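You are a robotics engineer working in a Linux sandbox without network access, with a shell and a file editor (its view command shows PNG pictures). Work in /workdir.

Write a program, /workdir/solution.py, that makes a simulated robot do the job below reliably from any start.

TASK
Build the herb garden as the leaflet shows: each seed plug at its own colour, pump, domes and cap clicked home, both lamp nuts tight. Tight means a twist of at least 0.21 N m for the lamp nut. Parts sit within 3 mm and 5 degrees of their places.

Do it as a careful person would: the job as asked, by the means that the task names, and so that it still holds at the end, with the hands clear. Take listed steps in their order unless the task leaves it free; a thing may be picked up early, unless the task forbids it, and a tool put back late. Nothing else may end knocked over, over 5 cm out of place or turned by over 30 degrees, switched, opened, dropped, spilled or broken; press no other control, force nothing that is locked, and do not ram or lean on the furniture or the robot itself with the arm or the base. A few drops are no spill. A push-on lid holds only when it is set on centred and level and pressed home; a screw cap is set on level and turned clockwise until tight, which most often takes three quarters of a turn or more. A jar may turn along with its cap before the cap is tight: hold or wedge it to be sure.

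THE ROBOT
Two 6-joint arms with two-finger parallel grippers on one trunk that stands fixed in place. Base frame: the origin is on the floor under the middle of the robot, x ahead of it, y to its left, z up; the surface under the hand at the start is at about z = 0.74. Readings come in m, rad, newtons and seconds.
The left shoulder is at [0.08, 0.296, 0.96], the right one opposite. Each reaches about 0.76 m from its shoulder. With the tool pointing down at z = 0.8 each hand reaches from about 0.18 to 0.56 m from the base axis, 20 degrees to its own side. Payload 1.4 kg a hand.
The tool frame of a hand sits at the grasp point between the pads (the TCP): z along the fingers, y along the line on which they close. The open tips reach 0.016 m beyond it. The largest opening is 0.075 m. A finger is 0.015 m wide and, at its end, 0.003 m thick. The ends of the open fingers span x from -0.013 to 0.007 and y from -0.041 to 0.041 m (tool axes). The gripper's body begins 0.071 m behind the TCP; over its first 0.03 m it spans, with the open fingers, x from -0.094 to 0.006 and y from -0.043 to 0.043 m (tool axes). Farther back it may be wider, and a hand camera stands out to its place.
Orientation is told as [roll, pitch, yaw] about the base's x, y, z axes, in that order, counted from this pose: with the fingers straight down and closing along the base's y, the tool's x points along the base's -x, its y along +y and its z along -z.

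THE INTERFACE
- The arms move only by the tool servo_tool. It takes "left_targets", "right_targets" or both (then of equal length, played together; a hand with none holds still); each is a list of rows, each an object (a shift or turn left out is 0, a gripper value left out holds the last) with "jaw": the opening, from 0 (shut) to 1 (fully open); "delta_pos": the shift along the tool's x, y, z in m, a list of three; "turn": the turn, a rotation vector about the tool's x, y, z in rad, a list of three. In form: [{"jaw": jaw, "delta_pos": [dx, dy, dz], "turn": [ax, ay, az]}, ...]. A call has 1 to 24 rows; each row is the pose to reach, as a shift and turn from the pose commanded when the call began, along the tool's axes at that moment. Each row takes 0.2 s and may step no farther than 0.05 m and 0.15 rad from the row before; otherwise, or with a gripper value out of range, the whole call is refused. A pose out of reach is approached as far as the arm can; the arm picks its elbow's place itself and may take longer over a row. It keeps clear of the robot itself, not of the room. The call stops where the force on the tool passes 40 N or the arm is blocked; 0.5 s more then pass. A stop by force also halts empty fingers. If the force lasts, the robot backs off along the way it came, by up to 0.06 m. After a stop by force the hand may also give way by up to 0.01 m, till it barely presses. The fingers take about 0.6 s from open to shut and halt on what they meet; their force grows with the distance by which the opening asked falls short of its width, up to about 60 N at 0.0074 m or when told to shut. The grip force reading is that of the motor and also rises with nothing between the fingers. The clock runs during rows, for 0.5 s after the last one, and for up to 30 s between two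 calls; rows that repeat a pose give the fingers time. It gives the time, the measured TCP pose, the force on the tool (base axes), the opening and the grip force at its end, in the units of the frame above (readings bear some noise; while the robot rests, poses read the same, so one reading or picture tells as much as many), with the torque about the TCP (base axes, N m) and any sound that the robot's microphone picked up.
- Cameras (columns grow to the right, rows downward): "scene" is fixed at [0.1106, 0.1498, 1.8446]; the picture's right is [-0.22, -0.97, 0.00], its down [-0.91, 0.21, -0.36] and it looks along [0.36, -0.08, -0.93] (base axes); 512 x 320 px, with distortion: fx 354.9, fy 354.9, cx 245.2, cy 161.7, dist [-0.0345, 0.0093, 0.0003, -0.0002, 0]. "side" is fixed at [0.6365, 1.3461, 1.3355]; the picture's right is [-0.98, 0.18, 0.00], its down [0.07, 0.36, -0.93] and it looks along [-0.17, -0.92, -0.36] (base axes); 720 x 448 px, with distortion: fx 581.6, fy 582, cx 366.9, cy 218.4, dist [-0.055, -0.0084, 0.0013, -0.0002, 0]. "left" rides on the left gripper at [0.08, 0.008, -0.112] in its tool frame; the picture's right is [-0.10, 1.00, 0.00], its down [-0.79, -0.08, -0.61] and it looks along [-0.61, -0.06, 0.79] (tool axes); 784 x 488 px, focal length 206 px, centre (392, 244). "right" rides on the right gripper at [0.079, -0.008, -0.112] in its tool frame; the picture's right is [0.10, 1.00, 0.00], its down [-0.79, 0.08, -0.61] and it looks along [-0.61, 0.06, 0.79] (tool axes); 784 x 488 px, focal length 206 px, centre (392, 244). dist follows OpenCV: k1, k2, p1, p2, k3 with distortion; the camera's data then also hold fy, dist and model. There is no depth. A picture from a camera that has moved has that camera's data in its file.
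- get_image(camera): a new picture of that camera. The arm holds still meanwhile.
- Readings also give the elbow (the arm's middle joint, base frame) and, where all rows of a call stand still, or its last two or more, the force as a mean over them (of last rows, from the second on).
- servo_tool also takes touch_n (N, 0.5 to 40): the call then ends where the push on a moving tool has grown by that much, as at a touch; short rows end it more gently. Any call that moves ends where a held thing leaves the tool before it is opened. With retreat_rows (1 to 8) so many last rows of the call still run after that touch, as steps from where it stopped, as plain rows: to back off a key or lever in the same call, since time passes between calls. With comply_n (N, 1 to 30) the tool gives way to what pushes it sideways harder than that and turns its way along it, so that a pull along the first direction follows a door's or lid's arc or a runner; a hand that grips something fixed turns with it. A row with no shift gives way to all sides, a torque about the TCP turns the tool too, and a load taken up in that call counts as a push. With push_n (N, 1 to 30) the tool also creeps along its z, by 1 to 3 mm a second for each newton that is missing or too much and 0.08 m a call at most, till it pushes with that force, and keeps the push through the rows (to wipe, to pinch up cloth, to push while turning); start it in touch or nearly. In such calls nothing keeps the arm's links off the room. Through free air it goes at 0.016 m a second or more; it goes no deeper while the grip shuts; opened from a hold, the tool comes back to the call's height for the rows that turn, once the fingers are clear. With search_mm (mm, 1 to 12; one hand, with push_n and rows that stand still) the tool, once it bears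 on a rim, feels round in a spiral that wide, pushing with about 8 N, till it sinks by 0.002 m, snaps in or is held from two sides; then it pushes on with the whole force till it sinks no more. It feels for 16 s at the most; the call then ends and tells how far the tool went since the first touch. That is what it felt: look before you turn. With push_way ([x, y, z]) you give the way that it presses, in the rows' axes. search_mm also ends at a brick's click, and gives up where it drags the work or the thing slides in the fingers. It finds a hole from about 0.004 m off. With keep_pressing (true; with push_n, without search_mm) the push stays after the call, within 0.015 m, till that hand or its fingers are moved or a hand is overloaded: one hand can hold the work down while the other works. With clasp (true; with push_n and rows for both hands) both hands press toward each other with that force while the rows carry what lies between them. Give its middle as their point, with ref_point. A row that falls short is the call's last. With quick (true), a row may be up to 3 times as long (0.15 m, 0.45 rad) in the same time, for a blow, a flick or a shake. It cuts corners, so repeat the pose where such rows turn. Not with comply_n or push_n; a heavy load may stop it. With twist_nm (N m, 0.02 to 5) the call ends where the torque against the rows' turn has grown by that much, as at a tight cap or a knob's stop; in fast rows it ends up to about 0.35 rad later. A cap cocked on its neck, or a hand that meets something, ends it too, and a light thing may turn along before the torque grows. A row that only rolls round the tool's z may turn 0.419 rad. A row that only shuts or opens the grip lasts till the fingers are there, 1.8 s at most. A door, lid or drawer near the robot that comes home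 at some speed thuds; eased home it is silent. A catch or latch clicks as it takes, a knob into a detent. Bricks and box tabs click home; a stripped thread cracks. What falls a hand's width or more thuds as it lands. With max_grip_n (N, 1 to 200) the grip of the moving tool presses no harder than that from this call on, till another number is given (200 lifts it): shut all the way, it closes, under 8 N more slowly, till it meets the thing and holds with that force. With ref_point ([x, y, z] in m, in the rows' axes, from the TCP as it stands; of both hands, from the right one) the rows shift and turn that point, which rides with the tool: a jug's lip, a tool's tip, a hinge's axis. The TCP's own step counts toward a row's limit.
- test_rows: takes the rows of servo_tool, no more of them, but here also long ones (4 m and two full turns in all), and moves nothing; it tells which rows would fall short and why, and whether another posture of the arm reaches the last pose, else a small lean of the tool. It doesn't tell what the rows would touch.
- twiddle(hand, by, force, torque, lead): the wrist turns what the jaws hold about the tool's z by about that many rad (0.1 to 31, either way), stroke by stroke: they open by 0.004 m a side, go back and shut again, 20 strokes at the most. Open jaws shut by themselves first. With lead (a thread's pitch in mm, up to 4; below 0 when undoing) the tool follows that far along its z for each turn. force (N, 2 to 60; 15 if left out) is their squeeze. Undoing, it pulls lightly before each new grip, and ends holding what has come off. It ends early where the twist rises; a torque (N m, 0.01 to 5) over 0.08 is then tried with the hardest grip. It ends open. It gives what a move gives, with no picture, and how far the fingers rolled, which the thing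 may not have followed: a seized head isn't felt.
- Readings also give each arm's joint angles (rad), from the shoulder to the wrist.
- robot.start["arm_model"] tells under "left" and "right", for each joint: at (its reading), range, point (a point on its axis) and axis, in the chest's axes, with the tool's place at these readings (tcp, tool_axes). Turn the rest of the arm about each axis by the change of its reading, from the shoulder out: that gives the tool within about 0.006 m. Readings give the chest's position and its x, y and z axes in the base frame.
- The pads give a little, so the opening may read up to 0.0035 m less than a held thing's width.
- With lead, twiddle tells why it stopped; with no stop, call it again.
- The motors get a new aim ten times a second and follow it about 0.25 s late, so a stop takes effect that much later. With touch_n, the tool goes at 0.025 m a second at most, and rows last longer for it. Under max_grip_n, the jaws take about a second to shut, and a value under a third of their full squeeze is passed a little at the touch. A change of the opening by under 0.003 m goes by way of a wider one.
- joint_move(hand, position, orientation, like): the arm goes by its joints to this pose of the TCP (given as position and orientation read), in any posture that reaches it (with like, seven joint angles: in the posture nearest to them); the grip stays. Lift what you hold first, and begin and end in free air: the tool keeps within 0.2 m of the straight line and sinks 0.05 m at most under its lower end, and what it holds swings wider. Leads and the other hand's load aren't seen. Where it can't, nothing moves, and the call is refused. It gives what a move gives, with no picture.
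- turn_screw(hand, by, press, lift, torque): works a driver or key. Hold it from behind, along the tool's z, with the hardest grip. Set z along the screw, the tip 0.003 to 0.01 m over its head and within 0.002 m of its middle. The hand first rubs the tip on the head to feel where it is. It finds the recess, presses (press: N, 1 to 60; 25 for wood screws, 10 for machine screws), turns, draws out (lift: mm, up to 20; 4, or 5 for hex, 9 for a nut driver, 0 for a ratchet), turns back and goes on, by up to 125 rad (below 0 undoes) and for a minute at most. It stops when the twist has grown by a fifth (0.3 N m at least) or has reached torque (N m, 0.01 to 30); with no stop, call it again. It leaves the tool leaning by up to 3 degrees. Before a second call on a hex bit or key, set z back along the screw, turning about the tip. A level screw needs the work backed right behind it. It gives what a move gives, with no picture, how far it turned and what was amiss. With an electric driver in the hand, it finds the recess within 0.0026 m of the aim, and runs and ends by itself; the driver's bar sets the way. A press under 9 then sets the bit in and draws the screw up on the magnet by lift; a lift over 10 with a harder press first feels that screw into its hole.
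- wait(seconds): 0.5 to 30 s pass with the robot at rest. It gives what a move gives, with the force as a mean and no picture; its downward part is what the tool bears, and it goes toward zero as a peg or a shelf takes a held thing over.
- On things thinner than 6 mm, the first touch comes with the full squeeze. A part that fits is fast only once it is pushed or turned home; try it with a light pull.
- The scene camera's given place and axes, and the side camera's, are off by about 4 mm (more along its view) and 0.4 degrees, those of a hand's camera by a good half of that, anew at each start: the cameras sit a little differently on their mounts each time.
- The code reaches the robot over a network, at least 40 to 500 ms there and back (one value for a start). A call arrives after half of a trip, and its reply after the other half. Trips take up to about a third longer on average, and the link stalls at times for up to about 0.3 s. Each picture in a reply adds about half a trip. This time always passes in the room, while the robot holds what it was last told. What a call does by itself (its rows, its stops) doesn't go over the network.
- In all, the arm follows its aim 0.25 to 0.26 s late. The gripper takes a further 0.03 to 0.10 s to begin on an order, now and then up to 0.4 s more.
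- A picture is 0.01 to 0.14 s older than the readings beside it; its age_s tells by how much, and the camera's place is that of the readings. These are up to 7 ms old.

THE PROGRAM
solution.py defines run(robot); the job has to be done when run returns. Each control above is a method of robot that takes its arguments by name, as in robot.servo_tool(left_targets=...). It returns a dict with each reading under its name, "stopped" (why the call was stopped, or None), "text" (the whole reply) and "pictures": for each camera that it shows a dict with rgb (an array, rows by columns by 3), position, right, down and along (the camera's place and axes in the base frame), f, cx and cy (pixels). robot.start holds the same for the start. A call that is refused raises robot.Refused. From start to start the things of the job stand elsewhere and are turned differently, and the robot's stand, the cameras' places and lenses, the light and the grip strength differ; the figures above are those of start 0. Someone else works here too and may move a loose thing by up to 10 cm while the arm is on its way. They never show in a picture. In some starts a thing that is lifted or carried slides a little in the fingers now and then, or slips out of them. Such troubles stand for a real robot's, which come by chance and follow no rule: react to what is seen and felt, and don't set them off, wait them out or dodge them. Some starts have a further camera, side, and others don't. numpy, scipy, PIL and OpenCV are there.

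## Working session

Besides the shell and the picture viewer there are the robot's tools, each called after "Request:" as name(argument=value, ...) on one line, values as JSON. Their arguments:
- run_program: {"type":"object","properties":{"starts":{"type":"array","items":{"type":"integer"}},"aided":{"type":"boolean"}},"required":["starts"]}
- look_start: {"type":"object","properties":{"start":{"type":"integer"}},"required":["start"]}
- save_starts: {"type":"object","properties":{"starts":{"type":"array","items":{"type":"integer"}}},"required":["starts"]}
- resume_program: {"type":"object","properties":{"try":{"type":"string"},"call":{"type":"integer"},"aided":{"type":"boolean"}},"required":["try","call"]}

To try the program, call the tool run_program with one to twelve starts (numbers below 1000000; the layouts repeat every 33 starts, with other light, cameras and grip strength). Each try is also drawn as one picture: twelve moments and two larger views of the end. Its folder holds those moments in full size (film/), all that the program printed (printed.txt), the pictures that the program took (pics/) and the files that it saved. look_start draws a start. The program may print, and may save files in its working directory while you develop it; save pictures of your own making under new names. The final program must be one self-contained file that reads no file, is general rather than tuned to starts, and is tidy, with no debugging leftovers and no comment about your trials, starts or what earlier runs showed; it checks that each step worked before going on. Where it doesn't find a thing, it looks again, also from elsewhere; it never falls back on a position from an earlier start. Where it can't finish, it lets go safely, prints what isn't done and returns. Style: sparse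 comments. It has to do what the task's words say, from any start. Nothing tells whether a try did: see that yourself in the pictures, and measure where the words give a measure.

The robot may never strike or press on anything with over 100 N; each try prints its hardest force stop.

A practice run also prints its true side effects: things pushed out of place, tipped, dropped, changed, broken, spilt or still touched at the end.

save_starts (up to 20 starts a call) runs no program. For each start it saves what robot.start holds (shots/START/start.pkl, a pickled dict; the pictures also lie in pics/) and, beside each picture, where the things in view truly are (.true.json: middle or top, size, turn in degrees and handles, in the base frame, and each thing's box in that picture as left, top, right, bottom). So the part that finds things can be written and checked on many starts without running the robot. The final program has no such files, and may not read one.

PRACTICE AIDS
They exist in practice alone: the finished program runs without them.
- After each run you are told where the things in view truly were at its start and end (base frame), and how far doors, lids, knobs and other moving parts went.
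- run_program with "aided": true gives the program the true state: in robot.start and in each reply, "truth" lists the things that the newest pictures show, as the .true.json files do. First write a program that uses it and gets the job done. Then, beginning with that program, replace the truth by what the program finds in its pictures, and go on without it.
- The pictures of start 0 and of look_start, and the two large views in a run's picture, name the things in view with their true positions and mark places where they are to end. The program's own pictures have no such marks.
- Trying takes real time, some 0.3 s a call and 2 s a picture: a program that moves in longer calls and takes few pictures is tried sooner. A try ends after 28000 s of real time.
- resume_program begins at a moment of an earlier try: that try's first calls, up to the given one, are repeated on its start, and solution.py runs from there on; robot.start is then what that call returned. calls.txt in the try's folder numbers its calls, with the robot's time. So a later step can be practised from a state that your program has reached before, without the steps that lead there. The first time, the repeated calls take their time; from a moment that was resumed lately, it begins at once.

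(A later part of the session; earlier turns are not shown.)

Request:
run_program(starts=[106,108,110,111,112,113,114,115,116,117,118,119])

```text
start 106: the program ran to its end; ended at 51 s after 44 calls; force stops 0; side effects: none; picture: runs/024_start106/film.png
truly, at the start (base frame, m): garden tank middle [0.592, 0.035, 0.775], turned -96.0 degrees; pod deck middle [0.643, 0.327, 0.751], turned -13.0 degrees; pod basket middle [0.44, 0.413, 0.764], turned -12.0 degrees; basil seed plug middle [0.448, -0.142, 0.77], turned 154.0 degrees; pod basket middle [0.382, 0.306, 0.764], turned 147.0 degrees; thyme seed plug middle [0.532, -0.237, 0.776], turned -90.0 degrees; pod basket middle [0.366, 0.48, 0.764], turned -68.0 degrees; dill seed plug middle [0.592, -0.236, 0.776], turned -90.0 degrees; pod basket middle [0.667, 0.498, 0.764], turned 59.0 degrees; chive seed plug middle [0.318, -0.314, 0.77], turned -157.0 degrees; lamp bar middle [0.345, 0.042, 0.748], turned 92.0 degrees; lamp post middle [0.598, -0.388, 0.835], turned -117.0 degrees; lamp post middle [0.673, -0.426, 0.835], turned -117.0 degrees; water pump middle [0.418, 0.149, 0.758], turned -138.0 degrees; pod dome middle [0.386, -0.31, 0.758], turned 59.0 degrees; pod dome middle [0.459, -0.336, 0.758], turned -75.0 degrees
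truly, at the end (base frame, m): garden tank middle [0.592, 0.035, 0.775], turned -96.0 degrees; pod deck middle [0.643, 0.327, 0.751], turned -13.0 degrees; pod basket middle [0.44, 0.413, 0.764], turned -12.0 degrees; basil seed plug middle [0.448, -0.142, 0.77], turned 154.0 degrees; pod basket middle [0.382, 0.306, 0.764], turned 147.0 degrees; thyme seed plug middle [0.532, -0.237, 0.776], turned -90.0 degrees; pod basket middle [0.366, 0.48, 0.764], turned -68.0 degrees; dill seed plug middle [0.592, -0.236, 0.776], turned -90.0 degrees; pod basket middle [0.667, 0.498, 0.764], turned 59.0 degrees; chive seed plug middle [0.318, -0.314, 0.77], turned -157.0 degrees; lamp bar middle [0.345, 0.042, 0.748], turned 92.0 degrees; lamp post middle [0.598, -0.388, 0.835], turned -117.0 degrees; lamp post middle [0.673, -0.426, 0.835], turned -117.0 degrees; water pump middle [0.418, 0.149, 0.758], turned -138.0 degrees; pod dome middle [0.386, -0.31, 0.758], turned 59.0 degrees; pod dome middle [0.459, -0.336, 0.758], turned -75.0 degrees

start 108: the program ran to its end; ended at 60 s after 44 calls; force stops 0; side effects: none; picture: runs/024_start108/film.png
truly, at the start (base frame, m): garden tank middle [0.526, 0.053, 0.775], turned -93.0 degrees; pod deck middle [0.385, 0.377, 0.751], turned 3.0 degrees; pod basket middle [0.268, 0.511, 0.764], turned -148.0 degrees; basil seed plug middle [0.417, -0.038, 0.77], turned 118.0 degrees; pod basket middle [0.71, 0.368, 0.764], turned -144.0 degrees; thyme seed plug middle [0.43, -0.175, 0.776], turned -90.0 degrees; pod basket middle [0.458, 0.602, 0.764], turned -93.0 degrees; dill seed plug middle [0.547, -0.172, 0.776], turned -14.0 degrees; pod basket middle [0.416, 0.497, 0.764], turned 14.0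 degrees; chive seed plug middle [0.31, -0.175, 0.776], turned -90.0 degrees; lamp bar middle [0.253, 0.059, 0.748], turned -83.0 degrees; lamp post middle [0.41, -0.355, 0.835], turned -97.0 degrees; lamp post middle [0.494, -0.364, 0.835], turned -97.0 degrees; water pump middle [0.365, 0.237, 0.758], turned 22.0 degrees; pod dome middle [0.252, -0.281, 0.758], turned 120.0 degrees; pod dome middle [0.33, -0.334, 0.758], turned -98.0 degrees
truly, at the end (base frame, m): garden tank middle [0.526, 0.053, 0.775], turned -93.0 degrees; pod deck middle [0.385, 0.377, 0.751], turned 3.0 degrees; pod basket middle [0.268, 0.511, 0.764], turned -148.0 degrees; basil seed plug middle [0.417, -0.038, 0.77], turned 118.0 degrees; pod basket middle [0.71, 0.368, 0.764], turned -144.0 degrees; thyme seed plug middle [0.43, -0.175, 0.776], turned -90.0 degrees; pod basket middle [0.458, 0.602, 0.764], turned -93.0 degrees; dill seed plug middle [0.547, -0.172, 0.776], turned -14.0 degrees; pod basket middle [0.416, 0.497, 0.764], turned 14.0 degrees; chive seed plug middle [0.31, -0.175, 0.776], turned -90.0 degrees; lamp bar middle [0.253, 0.059, 0.748], turned -83.0 degrees; lamp post middle [0.41, -0.355, 0.835], turned -97.0 degrees; lamp post middle [0.494, -0.364, 0.835], turned -97.0 degrees; water pump middle [0.365, 0.237, 0.758], turned 22.0 degrees; pod dome middle [0.252, -0.281, 0.758], turned 120.0 degrees; pod dome middle [0.33, -0.334, 0.758], turned -98.0 degrees

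start 110: the program ran to its end; ended at 62 s after 44 calls; force stops 0; side effects: none; picture: runs/024_start110/film.png
truly, at the start (base frame, m): garden tank middle [0.527, -0.047, 0.775], turned -90.0 degrees; pod deck middle [0.415, 0.239, 0.751], turned 0.0 degrees; pod basket middle [0.452, 0.446, 0.764], turned 75.0 degrees; basil seed plug middle [0.405, -0.267, 0.77], turned -19.0 degrees; pod basket middle [0.388, 0.438, 0.764], turned -91.0 degrees; thyme seed plug middle [0.501, -0.369, 0.77], turned 123.0 degrees; pod basket middle [0.696, 0.247, 0.764], turned 90.0 degrees; dill seed plug middle [0.577, -0.283, 0.77], turned 72.0 degrees; pod basket middle [0.31, 0.389, 0.764], turned 118.0 degrees; chive seed plug middle [0.36, -0.325, 0.776], turned -90.0 degrees; lamp bar middle [0.323, -0.043, 0.748], turned -95.0 degrees; lamp post middle [0.386, -0.494, 0.835], turned -101.0 degrees; lamp post middle [0.469, -0.51, 0.835], turned -101.0 degrees; water pump middle [0.414, 0.085, 0.758], turned -91.0 degrees; pod dome middle [0.311, -0.403, 0.758], turned -150.0 degrees; pod dome middle [0.395, -0.418, 0.758], turned -83.0 degrees
truly, at the end (base frame, m): garden tank middle [0.527, -0.047, 0.775], turned -90.0 degrees; pod deck middle [0.415, 0.239, 0.751], turned 0.0 degrees; pod basket middle [0.452, 0.446, 0.764], turned 75.0 degrees; basil seed plug middle [0.405, -0.267, 0.77], turned -19.0 degrees; pod basket middle [0.388, 0.438, 0.764], turned -91.0 degrees; thyme seed plug middle [0.501, -0.369, 0.77], turned 123.0 degrees; pod basket middle [0.696, 0.247, 0.764], turned 90.0 degrees; dill seed plug middle [0.577, -0.283, 0.77], turned 72.0 degrees; pod basket middle [0.31, 0.389, 0.764], turned 118.0 degrees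; chive seed plug middle [0.36, -0.325, 0.776], turned -90.0 degrees; lamp bar middle [0.323, -0.043, 0.748], turned -95.0 degrees; lamp post middle [0.386, -0.494, 0.835], turned -101.0 degrees; lamp post middle [0.469, -0.51, 0.835], turned -101.0 degrees; water pump middle [0.414, 0.085, 0.758], turned -91.0 degrees; pod dome middle [0.311, -0.403, 0.758], turned -150.0 degrees; pod dome middle [0.395, -0.418, 0.758], turned -83.0 degrees

start 111: the program ran to its end; ended at 52 s after 44 calls; force stops 0; side effects: none; picture: runs/024_start111/film.png
truly, at the start (base frame, m): garden tank middle [0.495, -0.042, 0.775], turned -96.0 degrees; pod deck middle [0.395, 0.215, 0.751], turned 0.0 degrees; pod basket middle [0.292, 0.352, 0.764], turned -73.0 degrees; basil seed plug middle [0.38, -0.192, 0.77], turned 111.0 degrees; pod basket middle [0.635, 0.376, 0.764], turned 66.0 degrees; thyme seed plug middle [0.482, -0.274, 0.77], turned 16.0 degrees; pod basket middle [0.642, 0.294, 0.764], turned -47.0 degrees; dill seed plug middle [0.626, -0.313, 0.77], turned -34.0 degrees; pod basket middle [0.541, 0.357, 0.764], turned 35.0 degrees; chive seed plug middle [0.325, -0.229, 0.77], turned 108.0 degrees; lamp bar middle [0.244, -0.084, 0.748], turned -93.0 degrees; lamp post middle [0.414, -0.51, 0.835], turned -111.0 degrees; lamp post middle [0.492, -0.54, 0.835], turned -111.0 degrees; water pump middle [0.369, 0.062, 0.758], turned -7.0 degrees; pod dome middle [0.274, -0.396, 0.758], turned -134.0 degrees; pod dome middle [0.343, -0.398, 0.758], turned -101.0 degrees
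truly, at the end (base frame, m): garden tank middle [0.495, -0.042, 0.775], turned -96.0 degrees; pod deck middle [0.395, 0.215, 0.751], turned 0.0 degrees; pod basket middle [0.292, 0.352, 0.764], turned -73.0 degrees; basil seed plug middle [0.38, -0.192, 0.77], turned 111.0 degrees; pod basket middle [0.635, 0.376, 0.764], turned 66.0 degrees; thyme seed plug middle [0.482, -0.274, 0.77], turned 16.0 degrees; pod basket middle [0.642, 0.294, 0.764], turned -47.0 degrees; dill seed plug middle [0.626, -0.313, 0.77], turned -34.0 degrees; pod basket middle [0.541, 0.357, 0.764], turned 35.0 degrees; chive seed plug middle [0.325, -0.229, 0.77], turned 108.0 degrees; lamp bar middle [0.244, -0.084, 0.748], turned -93.0 degrees; lamp post middle [0.414, -0.51, 0.835], turned -111.0 degrees; lamp post middle [0.492, -0.54, 0.835], turned -111.0 degrees; water pump middle [0.369, 0.062, 0.758], turned -7.0 degrees; pod dome middle [0.274, -0.396, 0.758], turned -134.0 degrees; pod dome middle [0.343, -0.398, 0.758], turned -101.0 degrees

start 112: the program ran to its end; ended at 51 s after 44 calls; force stops 0; side effects: none; picture: runs/024_start112/film.png
truly, at the start (base frame, m): garden tank middle [0.543, -0.027, 0.775], turned -87.0 degrees; pod deck middle [0.398, 0.247, 0.751], turned 6.0 degrees; pod basket middle [0.509, 0.377, 0.764], turned 5.0 degrees; basil seed plug middle [0.365, -0.147, 0.77], turned -100.0 degrees; pod basket middle [0.438, 0.512, 0.764], turned -123.0 degrees; thyme seed plug middle [0.48, -0.275, 0.776], turned -90.0 degrees; pod basket middle [0.688, 0.423, 0.764], turned -125.0 degrees; dill seed plug middle [0.596, -0.232, 0.771], turned -155.0 degrees; pod basket middle [0.425, 0.414, 0.764], turned -126.0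 degrees; chive seed plug middle [0.36, -0.275, 0.776], turned -90.0 degrees; lamp bar middle [0.303, -0.039, 0.748], turned -91.0 degrees; lamp post middle [0.389, -0.483, 0.835], turned -86.0 degrees; lamp post middle [0.473, -0.477, 0.835], turned -86.0 degrees; water pump middle [0.409, 0.078, 0.758], turned 95.0 degrees; pod dome middle [0.305, -0.446, 0.758], turned 105.0 degrees; pod dome middle [0.402, -0.348, 0.758], turned -164.0 degrees
truly, at the end (base frame, m): garden tank middle [0.543, -0.027, 0.775], turned -87.0 degrees; pod deck middle [0.398, 0.247, 0.751], turned 6.0 degrees; pod basket middle [0.509, 0.377, 0.764], turned 5.0 degrees; basil seed plug middle [0.365, -0.147, 0.77], turned -100.0 degrees; pod basket middle [0.438, 0.512, 0.764], turned -123.0 degrees; thyme seed plug middle [0.48, -0.275, 0.776], turned -90.0 degrees; pod basket middle [0.688, 0.423, 0.764], turned -125.0 degrees; dill seed plug middle [0.596, -0.232, 0.771], turned -155.0 degrees; pod basket middle [0.425, 0.414, 0.764], turned -126.0 degrees; chive seed plug middle [0.36, -0.275, 0.776], turned -90.0 degrees; lamp bar middle [0.303, -0.039, 0.748], turned -91.0 degrees; lamp post middle [0.389, -0.483, 0.835], turned -86.0 degrees; lamp post middle [0.473, -0.477, 0.835], turned -86.0 degrees; water pump middle [0.409, 0.078, 0.758], turned 95.0 degrees; pod dome middle [0.305, -0.446, 0.758], turned 105.0 degrees; pod dome middle [0.402, -0.348, 0.758], turned -164.0 degrees

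start 113: the program ran to its end; ended at 57 s after 44 calls; force stops 0; side effects: none; picture: runs/024_start113/film.png
truly, at the start (base frame, m): garden tank middle [0.589, -0.007, 0.775], turned -94.0 degrees; pod deck middle [0.48, 0.266, 0.751], turned -3.0 degrees; pod basket middle [0.376, 0.388, 0.764], turned -103.0 degrees; basil seed plug middle [0.461, -0.271, 0.776], turned -92.0 degrees; pod basket middle [0.457, 0.152, 0.764], turned 71.0 degrees; thyme seed plug middle [0.521, -0.273, 0.776], turned -92.0 degrees; pod basket middle [0.613, 0.449, 0.764], turned -15.0 degrees; dill seed plug middle [0.716, -0.251, 0.77], turned -111.0 degrees; pod basket middle [0.535, 0.386, 0.764], turned -41.0 degrees; chive seed plug middle [0.401, -0.269, 0.776], turned -92.0 degrees; lamp bar middle [0.359, -0.04, 0.748], turned -92.0 degrees; lamp post middle [0.455, -0.492, 0.835], turned -72.0 degrees; lamp post middle [0.535, -0.465, 0.835], turned -72.0 degrees; water pump middle [0.457, 0.077, 0.758], turned 16.0 degrees; pod dome middle [0.39, -0.358, 0.758], turned -112.0 degrees; pod dome middle [0.492, -0.357, 0.758], turned -116.0 degrees
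truly, at the end (base frame, m): garden tank middle [0.589, -0.007, 0.775], turned -94.0 degrees; pod deck middle [0.48, 0.266, 0.751], turned -3.0 degrees; pod basket middle [0.376, 0.388, 0.764], turned -103.0 degrees; basil seed plug middle [0.461, -0.271, 0.776], turned -92.0 degrees; pod basket middle [0.457, 0.152, 0.764], turned 71.0 degrees; thyme seed plug middle [0.521, -0.273, 0.776], turned -92.0 degrees; pod basket middle [0.613, 0.449, 0.764], turned -15.0 degrees; dill seed plug middle [0.716, -0.251, 0.77], turned -111.0 degrees; pod basket middle [0.535, 0.386, 0.764], turned -41.0 degrees; chive seed plug middle [0.401, -0.269, 0.776], turned -92.0 degrees; lamp bar middle [0.359, -0.04, 0.748], turned -92.0 degrees; lamp post middle [0.455, -0.492, 0.835], turned -72.0 degrees; lamp post middle [0.535, -0.465, 0.835], turned -72.0 degrees; water pump middle [0.457, 0.077, 0.758], turned 16.0 degrees; pod dome middle [0.39, -0.358, 0.758], turned -112.0 degrees; pod dome middle [0.492, -0.357, 0.758], turned -116.0 degrees

start 114: the program ran to its end; ended at 48 s after 44 calls; force stops 0; side effects: none; picture: runs/024_start114/film.png
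truly, at the start (base frame, m): garden tank middle [0.56, 0.13, 0.775], turned -90.0 degrees; pod deck middle [0.528, 0.476, 0.751], turned -6.0 degrees; pod basket middle [0.448, 0.618, 0.764], turned -41.0 degrees; basil seed plug middle [0.469, -0.087, 0.77], turned 65.0 degrees; pod basket middle [0.318, 0.38, 0.764], turned 101.0 degrees; thyme seed plug middle [0.57, -0.084, 0.77], turned -83.0 degrees; pod basket middle [0.355, 0.611, 0.764], turned -149.0 degrees; dill seed plug middle [0.68, -0.055, 0.77], turned -162.0 degrees; pod basket middle [0.696, 0.269, 0.764], turned 180.0 degrees; chive seed plug middle [0.375, -0.07, 0.77], turned 120.0 degrees; lamp bar middle [0.354, 0.155, 0.748], turned 88.0 degrees; lamp post middle [0.487, -0.3, 0.835], turned -101.0 degrees; lamp post middle [0.57, -0.316, 0.835], turned -101.0 degrees; water pump middle [0.457, 0.356, 0.758], turned -67.0 degrees; pod dome middle [0.341, -0.216, 0.758], turned -91.0 degrees; pod dome middle [0.452, -0.226, 0.758], turned -99.0 degrees
truly, at the end (base frame, m): garden tank middle [0.56, 0.13, 0.775], turned -90.0 degrees; pod deck middle [0.528, 0.476, 0.751], turned -6.0 degrees; pod basket middle [0.448, 0.618, 0.764], turned -41.0 degrees; basil seed plug middle [0.469, -0.087, 0.77], turned 65.0 degrees; pod basket middle [0.318, 0.38, 0.764], turned 101.0 degrees; thyme seed plug middle [0.57, -0.084, 0.77], turned -83.0 degrees; pod basket middle [0.355, 0.611, 0.764], turned -149.0 degrees; dill seed plug middle [0.68, -0.055, 0.77], turned -162.0 degrees; pod basket middle [0.696, 0.269, 0.764], turned 180.0 degrees; chive seed plug middle [0.375, -0.07, 0.77], turned 120.0 degrees; lamp bar middle [0.354, 0.155, 0.748], turned 88.0 degrees; lamp post middle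 [0.487, -0.3, 0.835], turned -101.0 degrees; lamp post middle [0.57, -0.316, 0.835], turned -101.0 degrees; water pump middle [0.457, 0.356, 0.758], turned -67.0 degrees; pod dome middle [0.341, -0.216, 0.758], turned -91.0 degrees; pod dome middle [0.452, -0.226, 0.758], turned -99.0 degrees

start 115: the program ran to its end; ended at 57 s after 44 calls; force stops 0; side effects: none; picture: runs/024_start115/film.png
truly, at the start (base frame, m): garden tank middle [0.56, 0.031, 0.775], turned -84.0 degrees; pod deck middle [0.443, 0.328, 0.751], turned 2.0 degrees; pod basket middle [0.313, 0.441, 0.764], turned 7.0 degrees; basil seed plug middle [0.44, -0.22, 0.776], turned -93.0 degrees; pod basket middle [0.731, 0.3, 0.764], turned -166.0 degrees; thyme seed plug middle [0.499, -0.223, 0.776], turned -93.0 degrees; pod basket middle [0.555, 0.439, 0.764], turned -125.0 degrees; dill seed plug middle [0.559, -0.227, 0.776], turned -93.0 degrees; pod basket middle [0.39, 0.47, 0.764], turned -14.0 degrees; chive seed plug middle [0.264, -0.243, 0.77], turned 97.0 degrees; lamp bar middle [0.293, 0.042, 0.748], turned -88.0 degrees; lamp post middle [0.517, -0.424, 0.835], turned -81.0 degrees; lamp post middle [0.6, -0.411, 0.835], turned -81.0 degrees; water pump middle [0.419, 0.148, 0.758], turned -88.0 degrees; pod dome middle [0.42, -0.441, 0.758], turned -132.0 degrees; pod dome middle [0.376, -0.316, 0.758], turned -60.0 degrees
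truly, at the end (base frame, m): garden tank middle [0.56, 0.031, 0.775], turned -84.0 degrees; pod deck middle [0.443, 0.328, 0.751], turned 2.0 degrees; pod basket middle [0.313, 0.441, 0.764], turned 7.0 degrees; basil seed plug middle [0.44, -0.22, 0.776], turned -93.0 degrees; pod basket middle [0.731, 0.3, 0.764], turned -166.0 degrees; thyme seed plug middle [0.499, -0.223, 0.776], turned -93.0 degrees; pod basket middle [0.555, 0.439, 0.764], turned -125.0 degrees; dill seed plug middle [0.559, -0.227, 0.776], turned -93.0 degrees; pod basket middle [0.39, 0.47, 0.764], turned -14.0 degrees; chive seed plug middle [0.264, -0.243, 0.77], turned 97.0 degrees; lamp bar middle [0.293, 0.042, 0.748], turned -88.0 degrees; lamp post middle [0.517, -0.424, 0.835], turned -81.0 degrees; lamp post middle [0.6, -0.411, 0.835], turned -81.0 degrees; water pump middle [0.419, 0.148, 0.758], turned -88.0 degrees; pod dome middle [0.42, -0.441, 0.758], turned -132.0 degrees; pod dome middle [0.376, -0.316, 0.758], turned -60.0 degrees

start 116: the program ran to its end; ended at 55 s after 44 calls; force stops 0; side effects: none; picture: runs/024_start116/film.png
truly, at the start (base frame, m): garden tank middle [0.638, 0.0, 0.775], turned -91.0 degrees; pod deck middle [0.627, 0.32, 0.751], turned 7.0 degrees; pod basket middle [0.466, 0.159, 0.764], turned 84.0 degrees; basil seed plug middle [0.47, -0.275, 0.776], turned -90.0 degrees; pod basket middle [0.353, 0.445, 0.764], turned -67.0 degrees; thyme seed plug middle [0.53, -0.275, 0.776], turned -90.0 degrees; pod basket middle [0.415, 0.316, 0.764], turned 48.0 degrees; dill seed plug middle [0.731, -0.297, 0.77], turned -65.0 degrees; pod basket middle [0.499, 0.459, 0.764], turned -117.0 degrees; chive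 seed plug middle [0.377, -0.187, 0.77], turned 32.0 degrees; lamp bar middle [0.362, 0.039, 0.748], turned -82.0 degrees; lamp post middle [0.519, -0.455, 0.835], turned -86.0 degrees; lamp post middle [0.602, -0.448, 0.835], turned -86.0 degrees; water pump middle [0.445, 0.1, 0.758], turned -90.0 degrees; pod dome middle [0.372, -0.407, 0.758], turned 143.0 degrees; pod dome middle [0.485, -0.36, 0.758], turned -125.0 degrees
truly, at the end (base frame, m): garden tank middle [0.638, 0.0, 0.775], turned -91.0 degrees; pod deck middle [0.627, 0.32, 0.751], turned 7.0 degrees; pod basket middle [0.466, 0.159, 0.764], turned 84.0 degrees; basil seed plug middle [0.47, -0.275, 0.776], turned -90.0 degrees; pod basket middle [0.353, 0.445, 0.764], turned -67.0 degrees; thyme seed plug middle [0.53, -0.275, 0.776], turned -90.0 degrees; pod basket middle [0.415, 0.316, 0.764], turned 48.0 degrees; dill seed plug middle [0.731, -0.297, 0.77], turned -65.0 degrees; pod basket middle [0.499, 0.459, 0.764], turned -117.0 degrees; chive seed plug middle [0.377, -0.187, 0.77], turned 32.0 degrees; lamp bar middle [0.362, 0.039, 0.748], turned -82.0 degrees; lamp post middle [0.519, -0.455, 0.835], turned -86.0 degrees; lamp post middle [0.602, -0.448, 0.835], turned -86.0 degrees; water pump middle [0.445, 0.1, 0.758], turned -90.0 degrees; pod dome middle [0.372, -0.407, 0.758], turned 143.0 degrees; pod dome middle [0.485, -0.36, 0.758], turned -125.0 degrees

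start 117: the program ran to its end; ended at 54 s after 44 calls; force stops 0; side effects: none; picture: runs/024_start117/film.png
truly, at the start (base frame, m): garden tank middle [0.51, 0.03, 0.775], turned -90.0 degrees; pod deck middle [0.475, 0.336, 0.751], turned -1.0 degrees; pod basket middle [0.278, 0.442, 0.764], turned -107.0 degrees; basil seed plug middle [0.388, -0.159, 0.77], turned -58.0 degrees; pod basket middle [0.589, 0.483, 0.764], turned 117.0 degrees; thyme seed plug middle [0.48, -0.225, 0.776], turned -90.0 degrees; pod basket middle [0.398, 0.452, 0.764], turned 156.0 degrees; dill seed plug middle [0.54, -0.225, 0.776], turned -90.0 degrees; pod basket middle [0.617, 0.073, 0.764], turned 140.0 degrees; chive seed plug middle [0.263, -0.2, 0.77], turned -58.0 degrees; lamp bar middle [0.319, 0.043, 0.748], turned -87.0 degrees; lamp post middle [0.412, -0.442, 0.835], turned -59.0 degrees; lamp post middle [0.484, -0.398, 0.835], turned -59.0 degrees; water pump middle [0.4, 0.211, 0.758], turned 64.0 degrees; pod dome middle [0.311, -0.306, 0.758], turned -34.0 degrees; pod dome middle [0.428, -0.296, 0.758], turned -86.0 degrees
truly, at the end (base frame, m): garden tank middle [0.51, 0.03, 0.775], turned -90.0 degrees; pod deck middle [0.475, 0.336, 0.751], turned -1.0 degrees; pod basket middle [0.278, 0.442, 0.764], turned -107.0 degrees; basil seed plug middle [0.388, -0.159, 0.77], turned -58.0 degrees; pod basket middle [0.589, 0.483, 0.764], turned 117.0 degrees; thyme seed plug middle [0.48, -0.225, 0.776], turned -90.0 degrees; pod basket middle [0.398, 0.452, 0.764], turned 156.0 degrees; dill seed plug middle [0.54, -0.225, 0.776], turned -90.0 degrees; pod basket middle [0.617, 0.073, 0.764], turned 140.0 degrees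; chive seed plug middle [0.263, -0.2, 0.77], turned -58.0 degrees; lamp bar middle [0.319, 0.043, 0.748], turned -87.0 degrees; lamp post middle [0.412, -0.442, 0.835], turned -59.0 degrees; lamp post middle [0.484, -0.398, 0.835], turned -59.0 degrees; water pump middle [0.4, 0.211, 0.758], turned 64.0 degrees; pod dome middle [0.311, -0.306, 0.758], turned -34.0 degrees; pod dome middle [0.428, -0.296, 0.758], turned -86.0 degrees

start 118: the program ran to its end; ended at 50 s after 44 calls; force stops 0; side effects: none; picture: runs/024_start118/film.png
truly, at the start (base frame, m): garden tank middle [0.564, 0.011, 0.775], turned -89.0 degrees; pod deck middle [0.481, 0.291, 0.751], turned 1.0 degrees; pod basket middle [0.647, 0.43, 0.764], turned 39.0 degrees; basil seed plug middle [0.394, -0.339, 0.77], turned -46.0 degrees; pod basket middle [0.508, 0.472, 0.764], turned -74.0 degrees; thyme seed plug middle [0.534, -0.276, 0.776], turned -90.0 degrees; pod basket middle [0.429, 0.475, 0.764], turned -99.0 degrees; dill seed plug middle [0.594, -0.276, 0.776], turned -90.0 degrees; pod basket middle [0.706, 0.052, 0.764], turned -133.0 degrees; chive seed plug middle [0.345, -0.336, 0.77], turned -131.0 degrees; lamp bar middle [0.344, -0.042, 0.748], turned -94.0 degrees; lamp post middle [0.521, -0.458, 0.835], turned -89.0 degrees; lamp post middle [0.605, -0.456, 0.835], turned -89.0 degrees; water pump middle [0.449, 0.112, 0.758], turned 5.0 degrees; pod dome middle [0.357, -0.421, 0.758], turned -39.0 degrees; pod dome middle [0.449, -0.344, 0.758], turned -87.0 degrees
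truly, at the end (base frame, m): garden tank middle [0.564, 0.011, 0.775], turned -89.0 degrees; pod deck middle [0.481, 0.291, 0.751], turned 1.0 degrees; pod basket middle [0.647, 0.43, 0.764], turned 39.0 degrees; basil seed plug middle [0.394, -0.339, 0.77], turned -46.0 degrees; pod basket middle [0.508, 0.472, 0.764], turned -74.0 degrees; thyme seed plug middle [0.534, -0.276, 0.776], turned -90.0 degrees; pod basket middle [0.429, 0.475, 0.764], turned -99.0 degrees; dill seed plug middle [0.594, -0.276, 0.776], turned -90.0 degrees; pod basket middle [0.706, 0.052, 0.764], turned -133.0 degrees; chive seed plug middle [0.345, -0.336, 0.77], turned -131.0 degrees; lamp bar middle [0.344, -0.042, 0.748], turned -94.0 degrees; lamp post middle [0.521, -0.458, 0.835], turned -89.0 degrees; lamp post middle [0.605, -0.456, 0.835], turned -89.0 degrees; water pump middle [0.449, 0.112, 0.758], turned 5.0 degrees; pod dome middle [0.357, -0.421, 0.758], turned -39.0 degrees; pod dome middle [0.449, -0.344, 0.758], turned -87.0 degrees

start 119: the program ran to its end; ended at 50 s after 44 calls; force stops 0; side effects: none; picture: runs/024_start119/film.png
truly, at the start (base frame, m): garden tank middle [0.535, 0.004, 0.775], turned 89.0 degrees; pod deck middle [0.5, 0.282, 0.751], turned 6.0 degrees; pod basket middle [0.255, 0.542, 0.764], turned 5.0 degrees; basil seed plug middle [0.338, -0.235, 0.776], turned -88.0 degrees; pod basket middle [0.439, 0.439, 0.764], turned -105.0 degrees; thyme seed plug middle [0.366, -0.044, 0.77], turned -52.0 degrees; pod basket middle [0.464, 0.518, 0.764], turned 163.0 degrees; dill seed plug middle [0.602, -0.237, 0.77], turned -18.0 degrees; pod basket middle [0.257, 0.325, 0.764], turned 38.0 degrees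; chive seed plug middle [0.265, -0.201, 0.77], turned 18.0 degrees; lamp bar middle [0.251, 0.033, 0.748], turned -91.0 degrees; lamp post middle [0.45, -0.398, 0.835], turned -122.0 degrees; lamp post middle [0.522, -0.442, 0.835], turned -122.0 degrees; water pump middle [0.348, 0.136, 0.758], turned 25.0 degrees; pod dome middle [0.333, -0.426, 0.758], turned 160.0 degrees; pod dome middle [0.347, -0.35, 0.758], turned 56.0 degrees
truly, at the end (base frame, m): garden tank middle [0.535, 0.004, 0.775], turned 89.0 degrees; pod deck middle [0.5, 0.282, 0.751], turned 6.0 degrees; pod basket middle [0.255, 0.542, 0.764], turned 5.0 degrees; basil seed plug middle [0.338, -0.235, 0.776], turned -88.0 degrees; pod basket middle [0.439, 0.439, 0.764], turned -105.0 degrees; thyme seed plug middle [0.366, -0.044, 0.77], turned -52.0 degrees; pod basket middle [0.464, 0.518, 0.764], turned 163.0 degrees; dill seed plug middle [0.602, -0.237, 0.77], turned -18.0 degrees; pod basket middle [0.257, 0.325, 0.764], turned 38.0 degrees; chive seed plug middle [0.265, -0.201, 0.77], turned 18.0 degrees; lamp bar middle [0.251, 0.033, 0.748], turned -91.0 degrees; lamp post middle [0.45, -0.398, 0.835], turned -122.0 degrees; lamp post middle [0.522, -0.442, 0.835], turned -122.0 degrees; water pump middle [0.348, 0.136, 0.758], turned 25.0 degrees; pod dome middle [0.333, -0.426, 0.758], turned 160.0 degrees; pod dome middle [0.347, -0.35, 0.758], turned 56.0 degrees
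```

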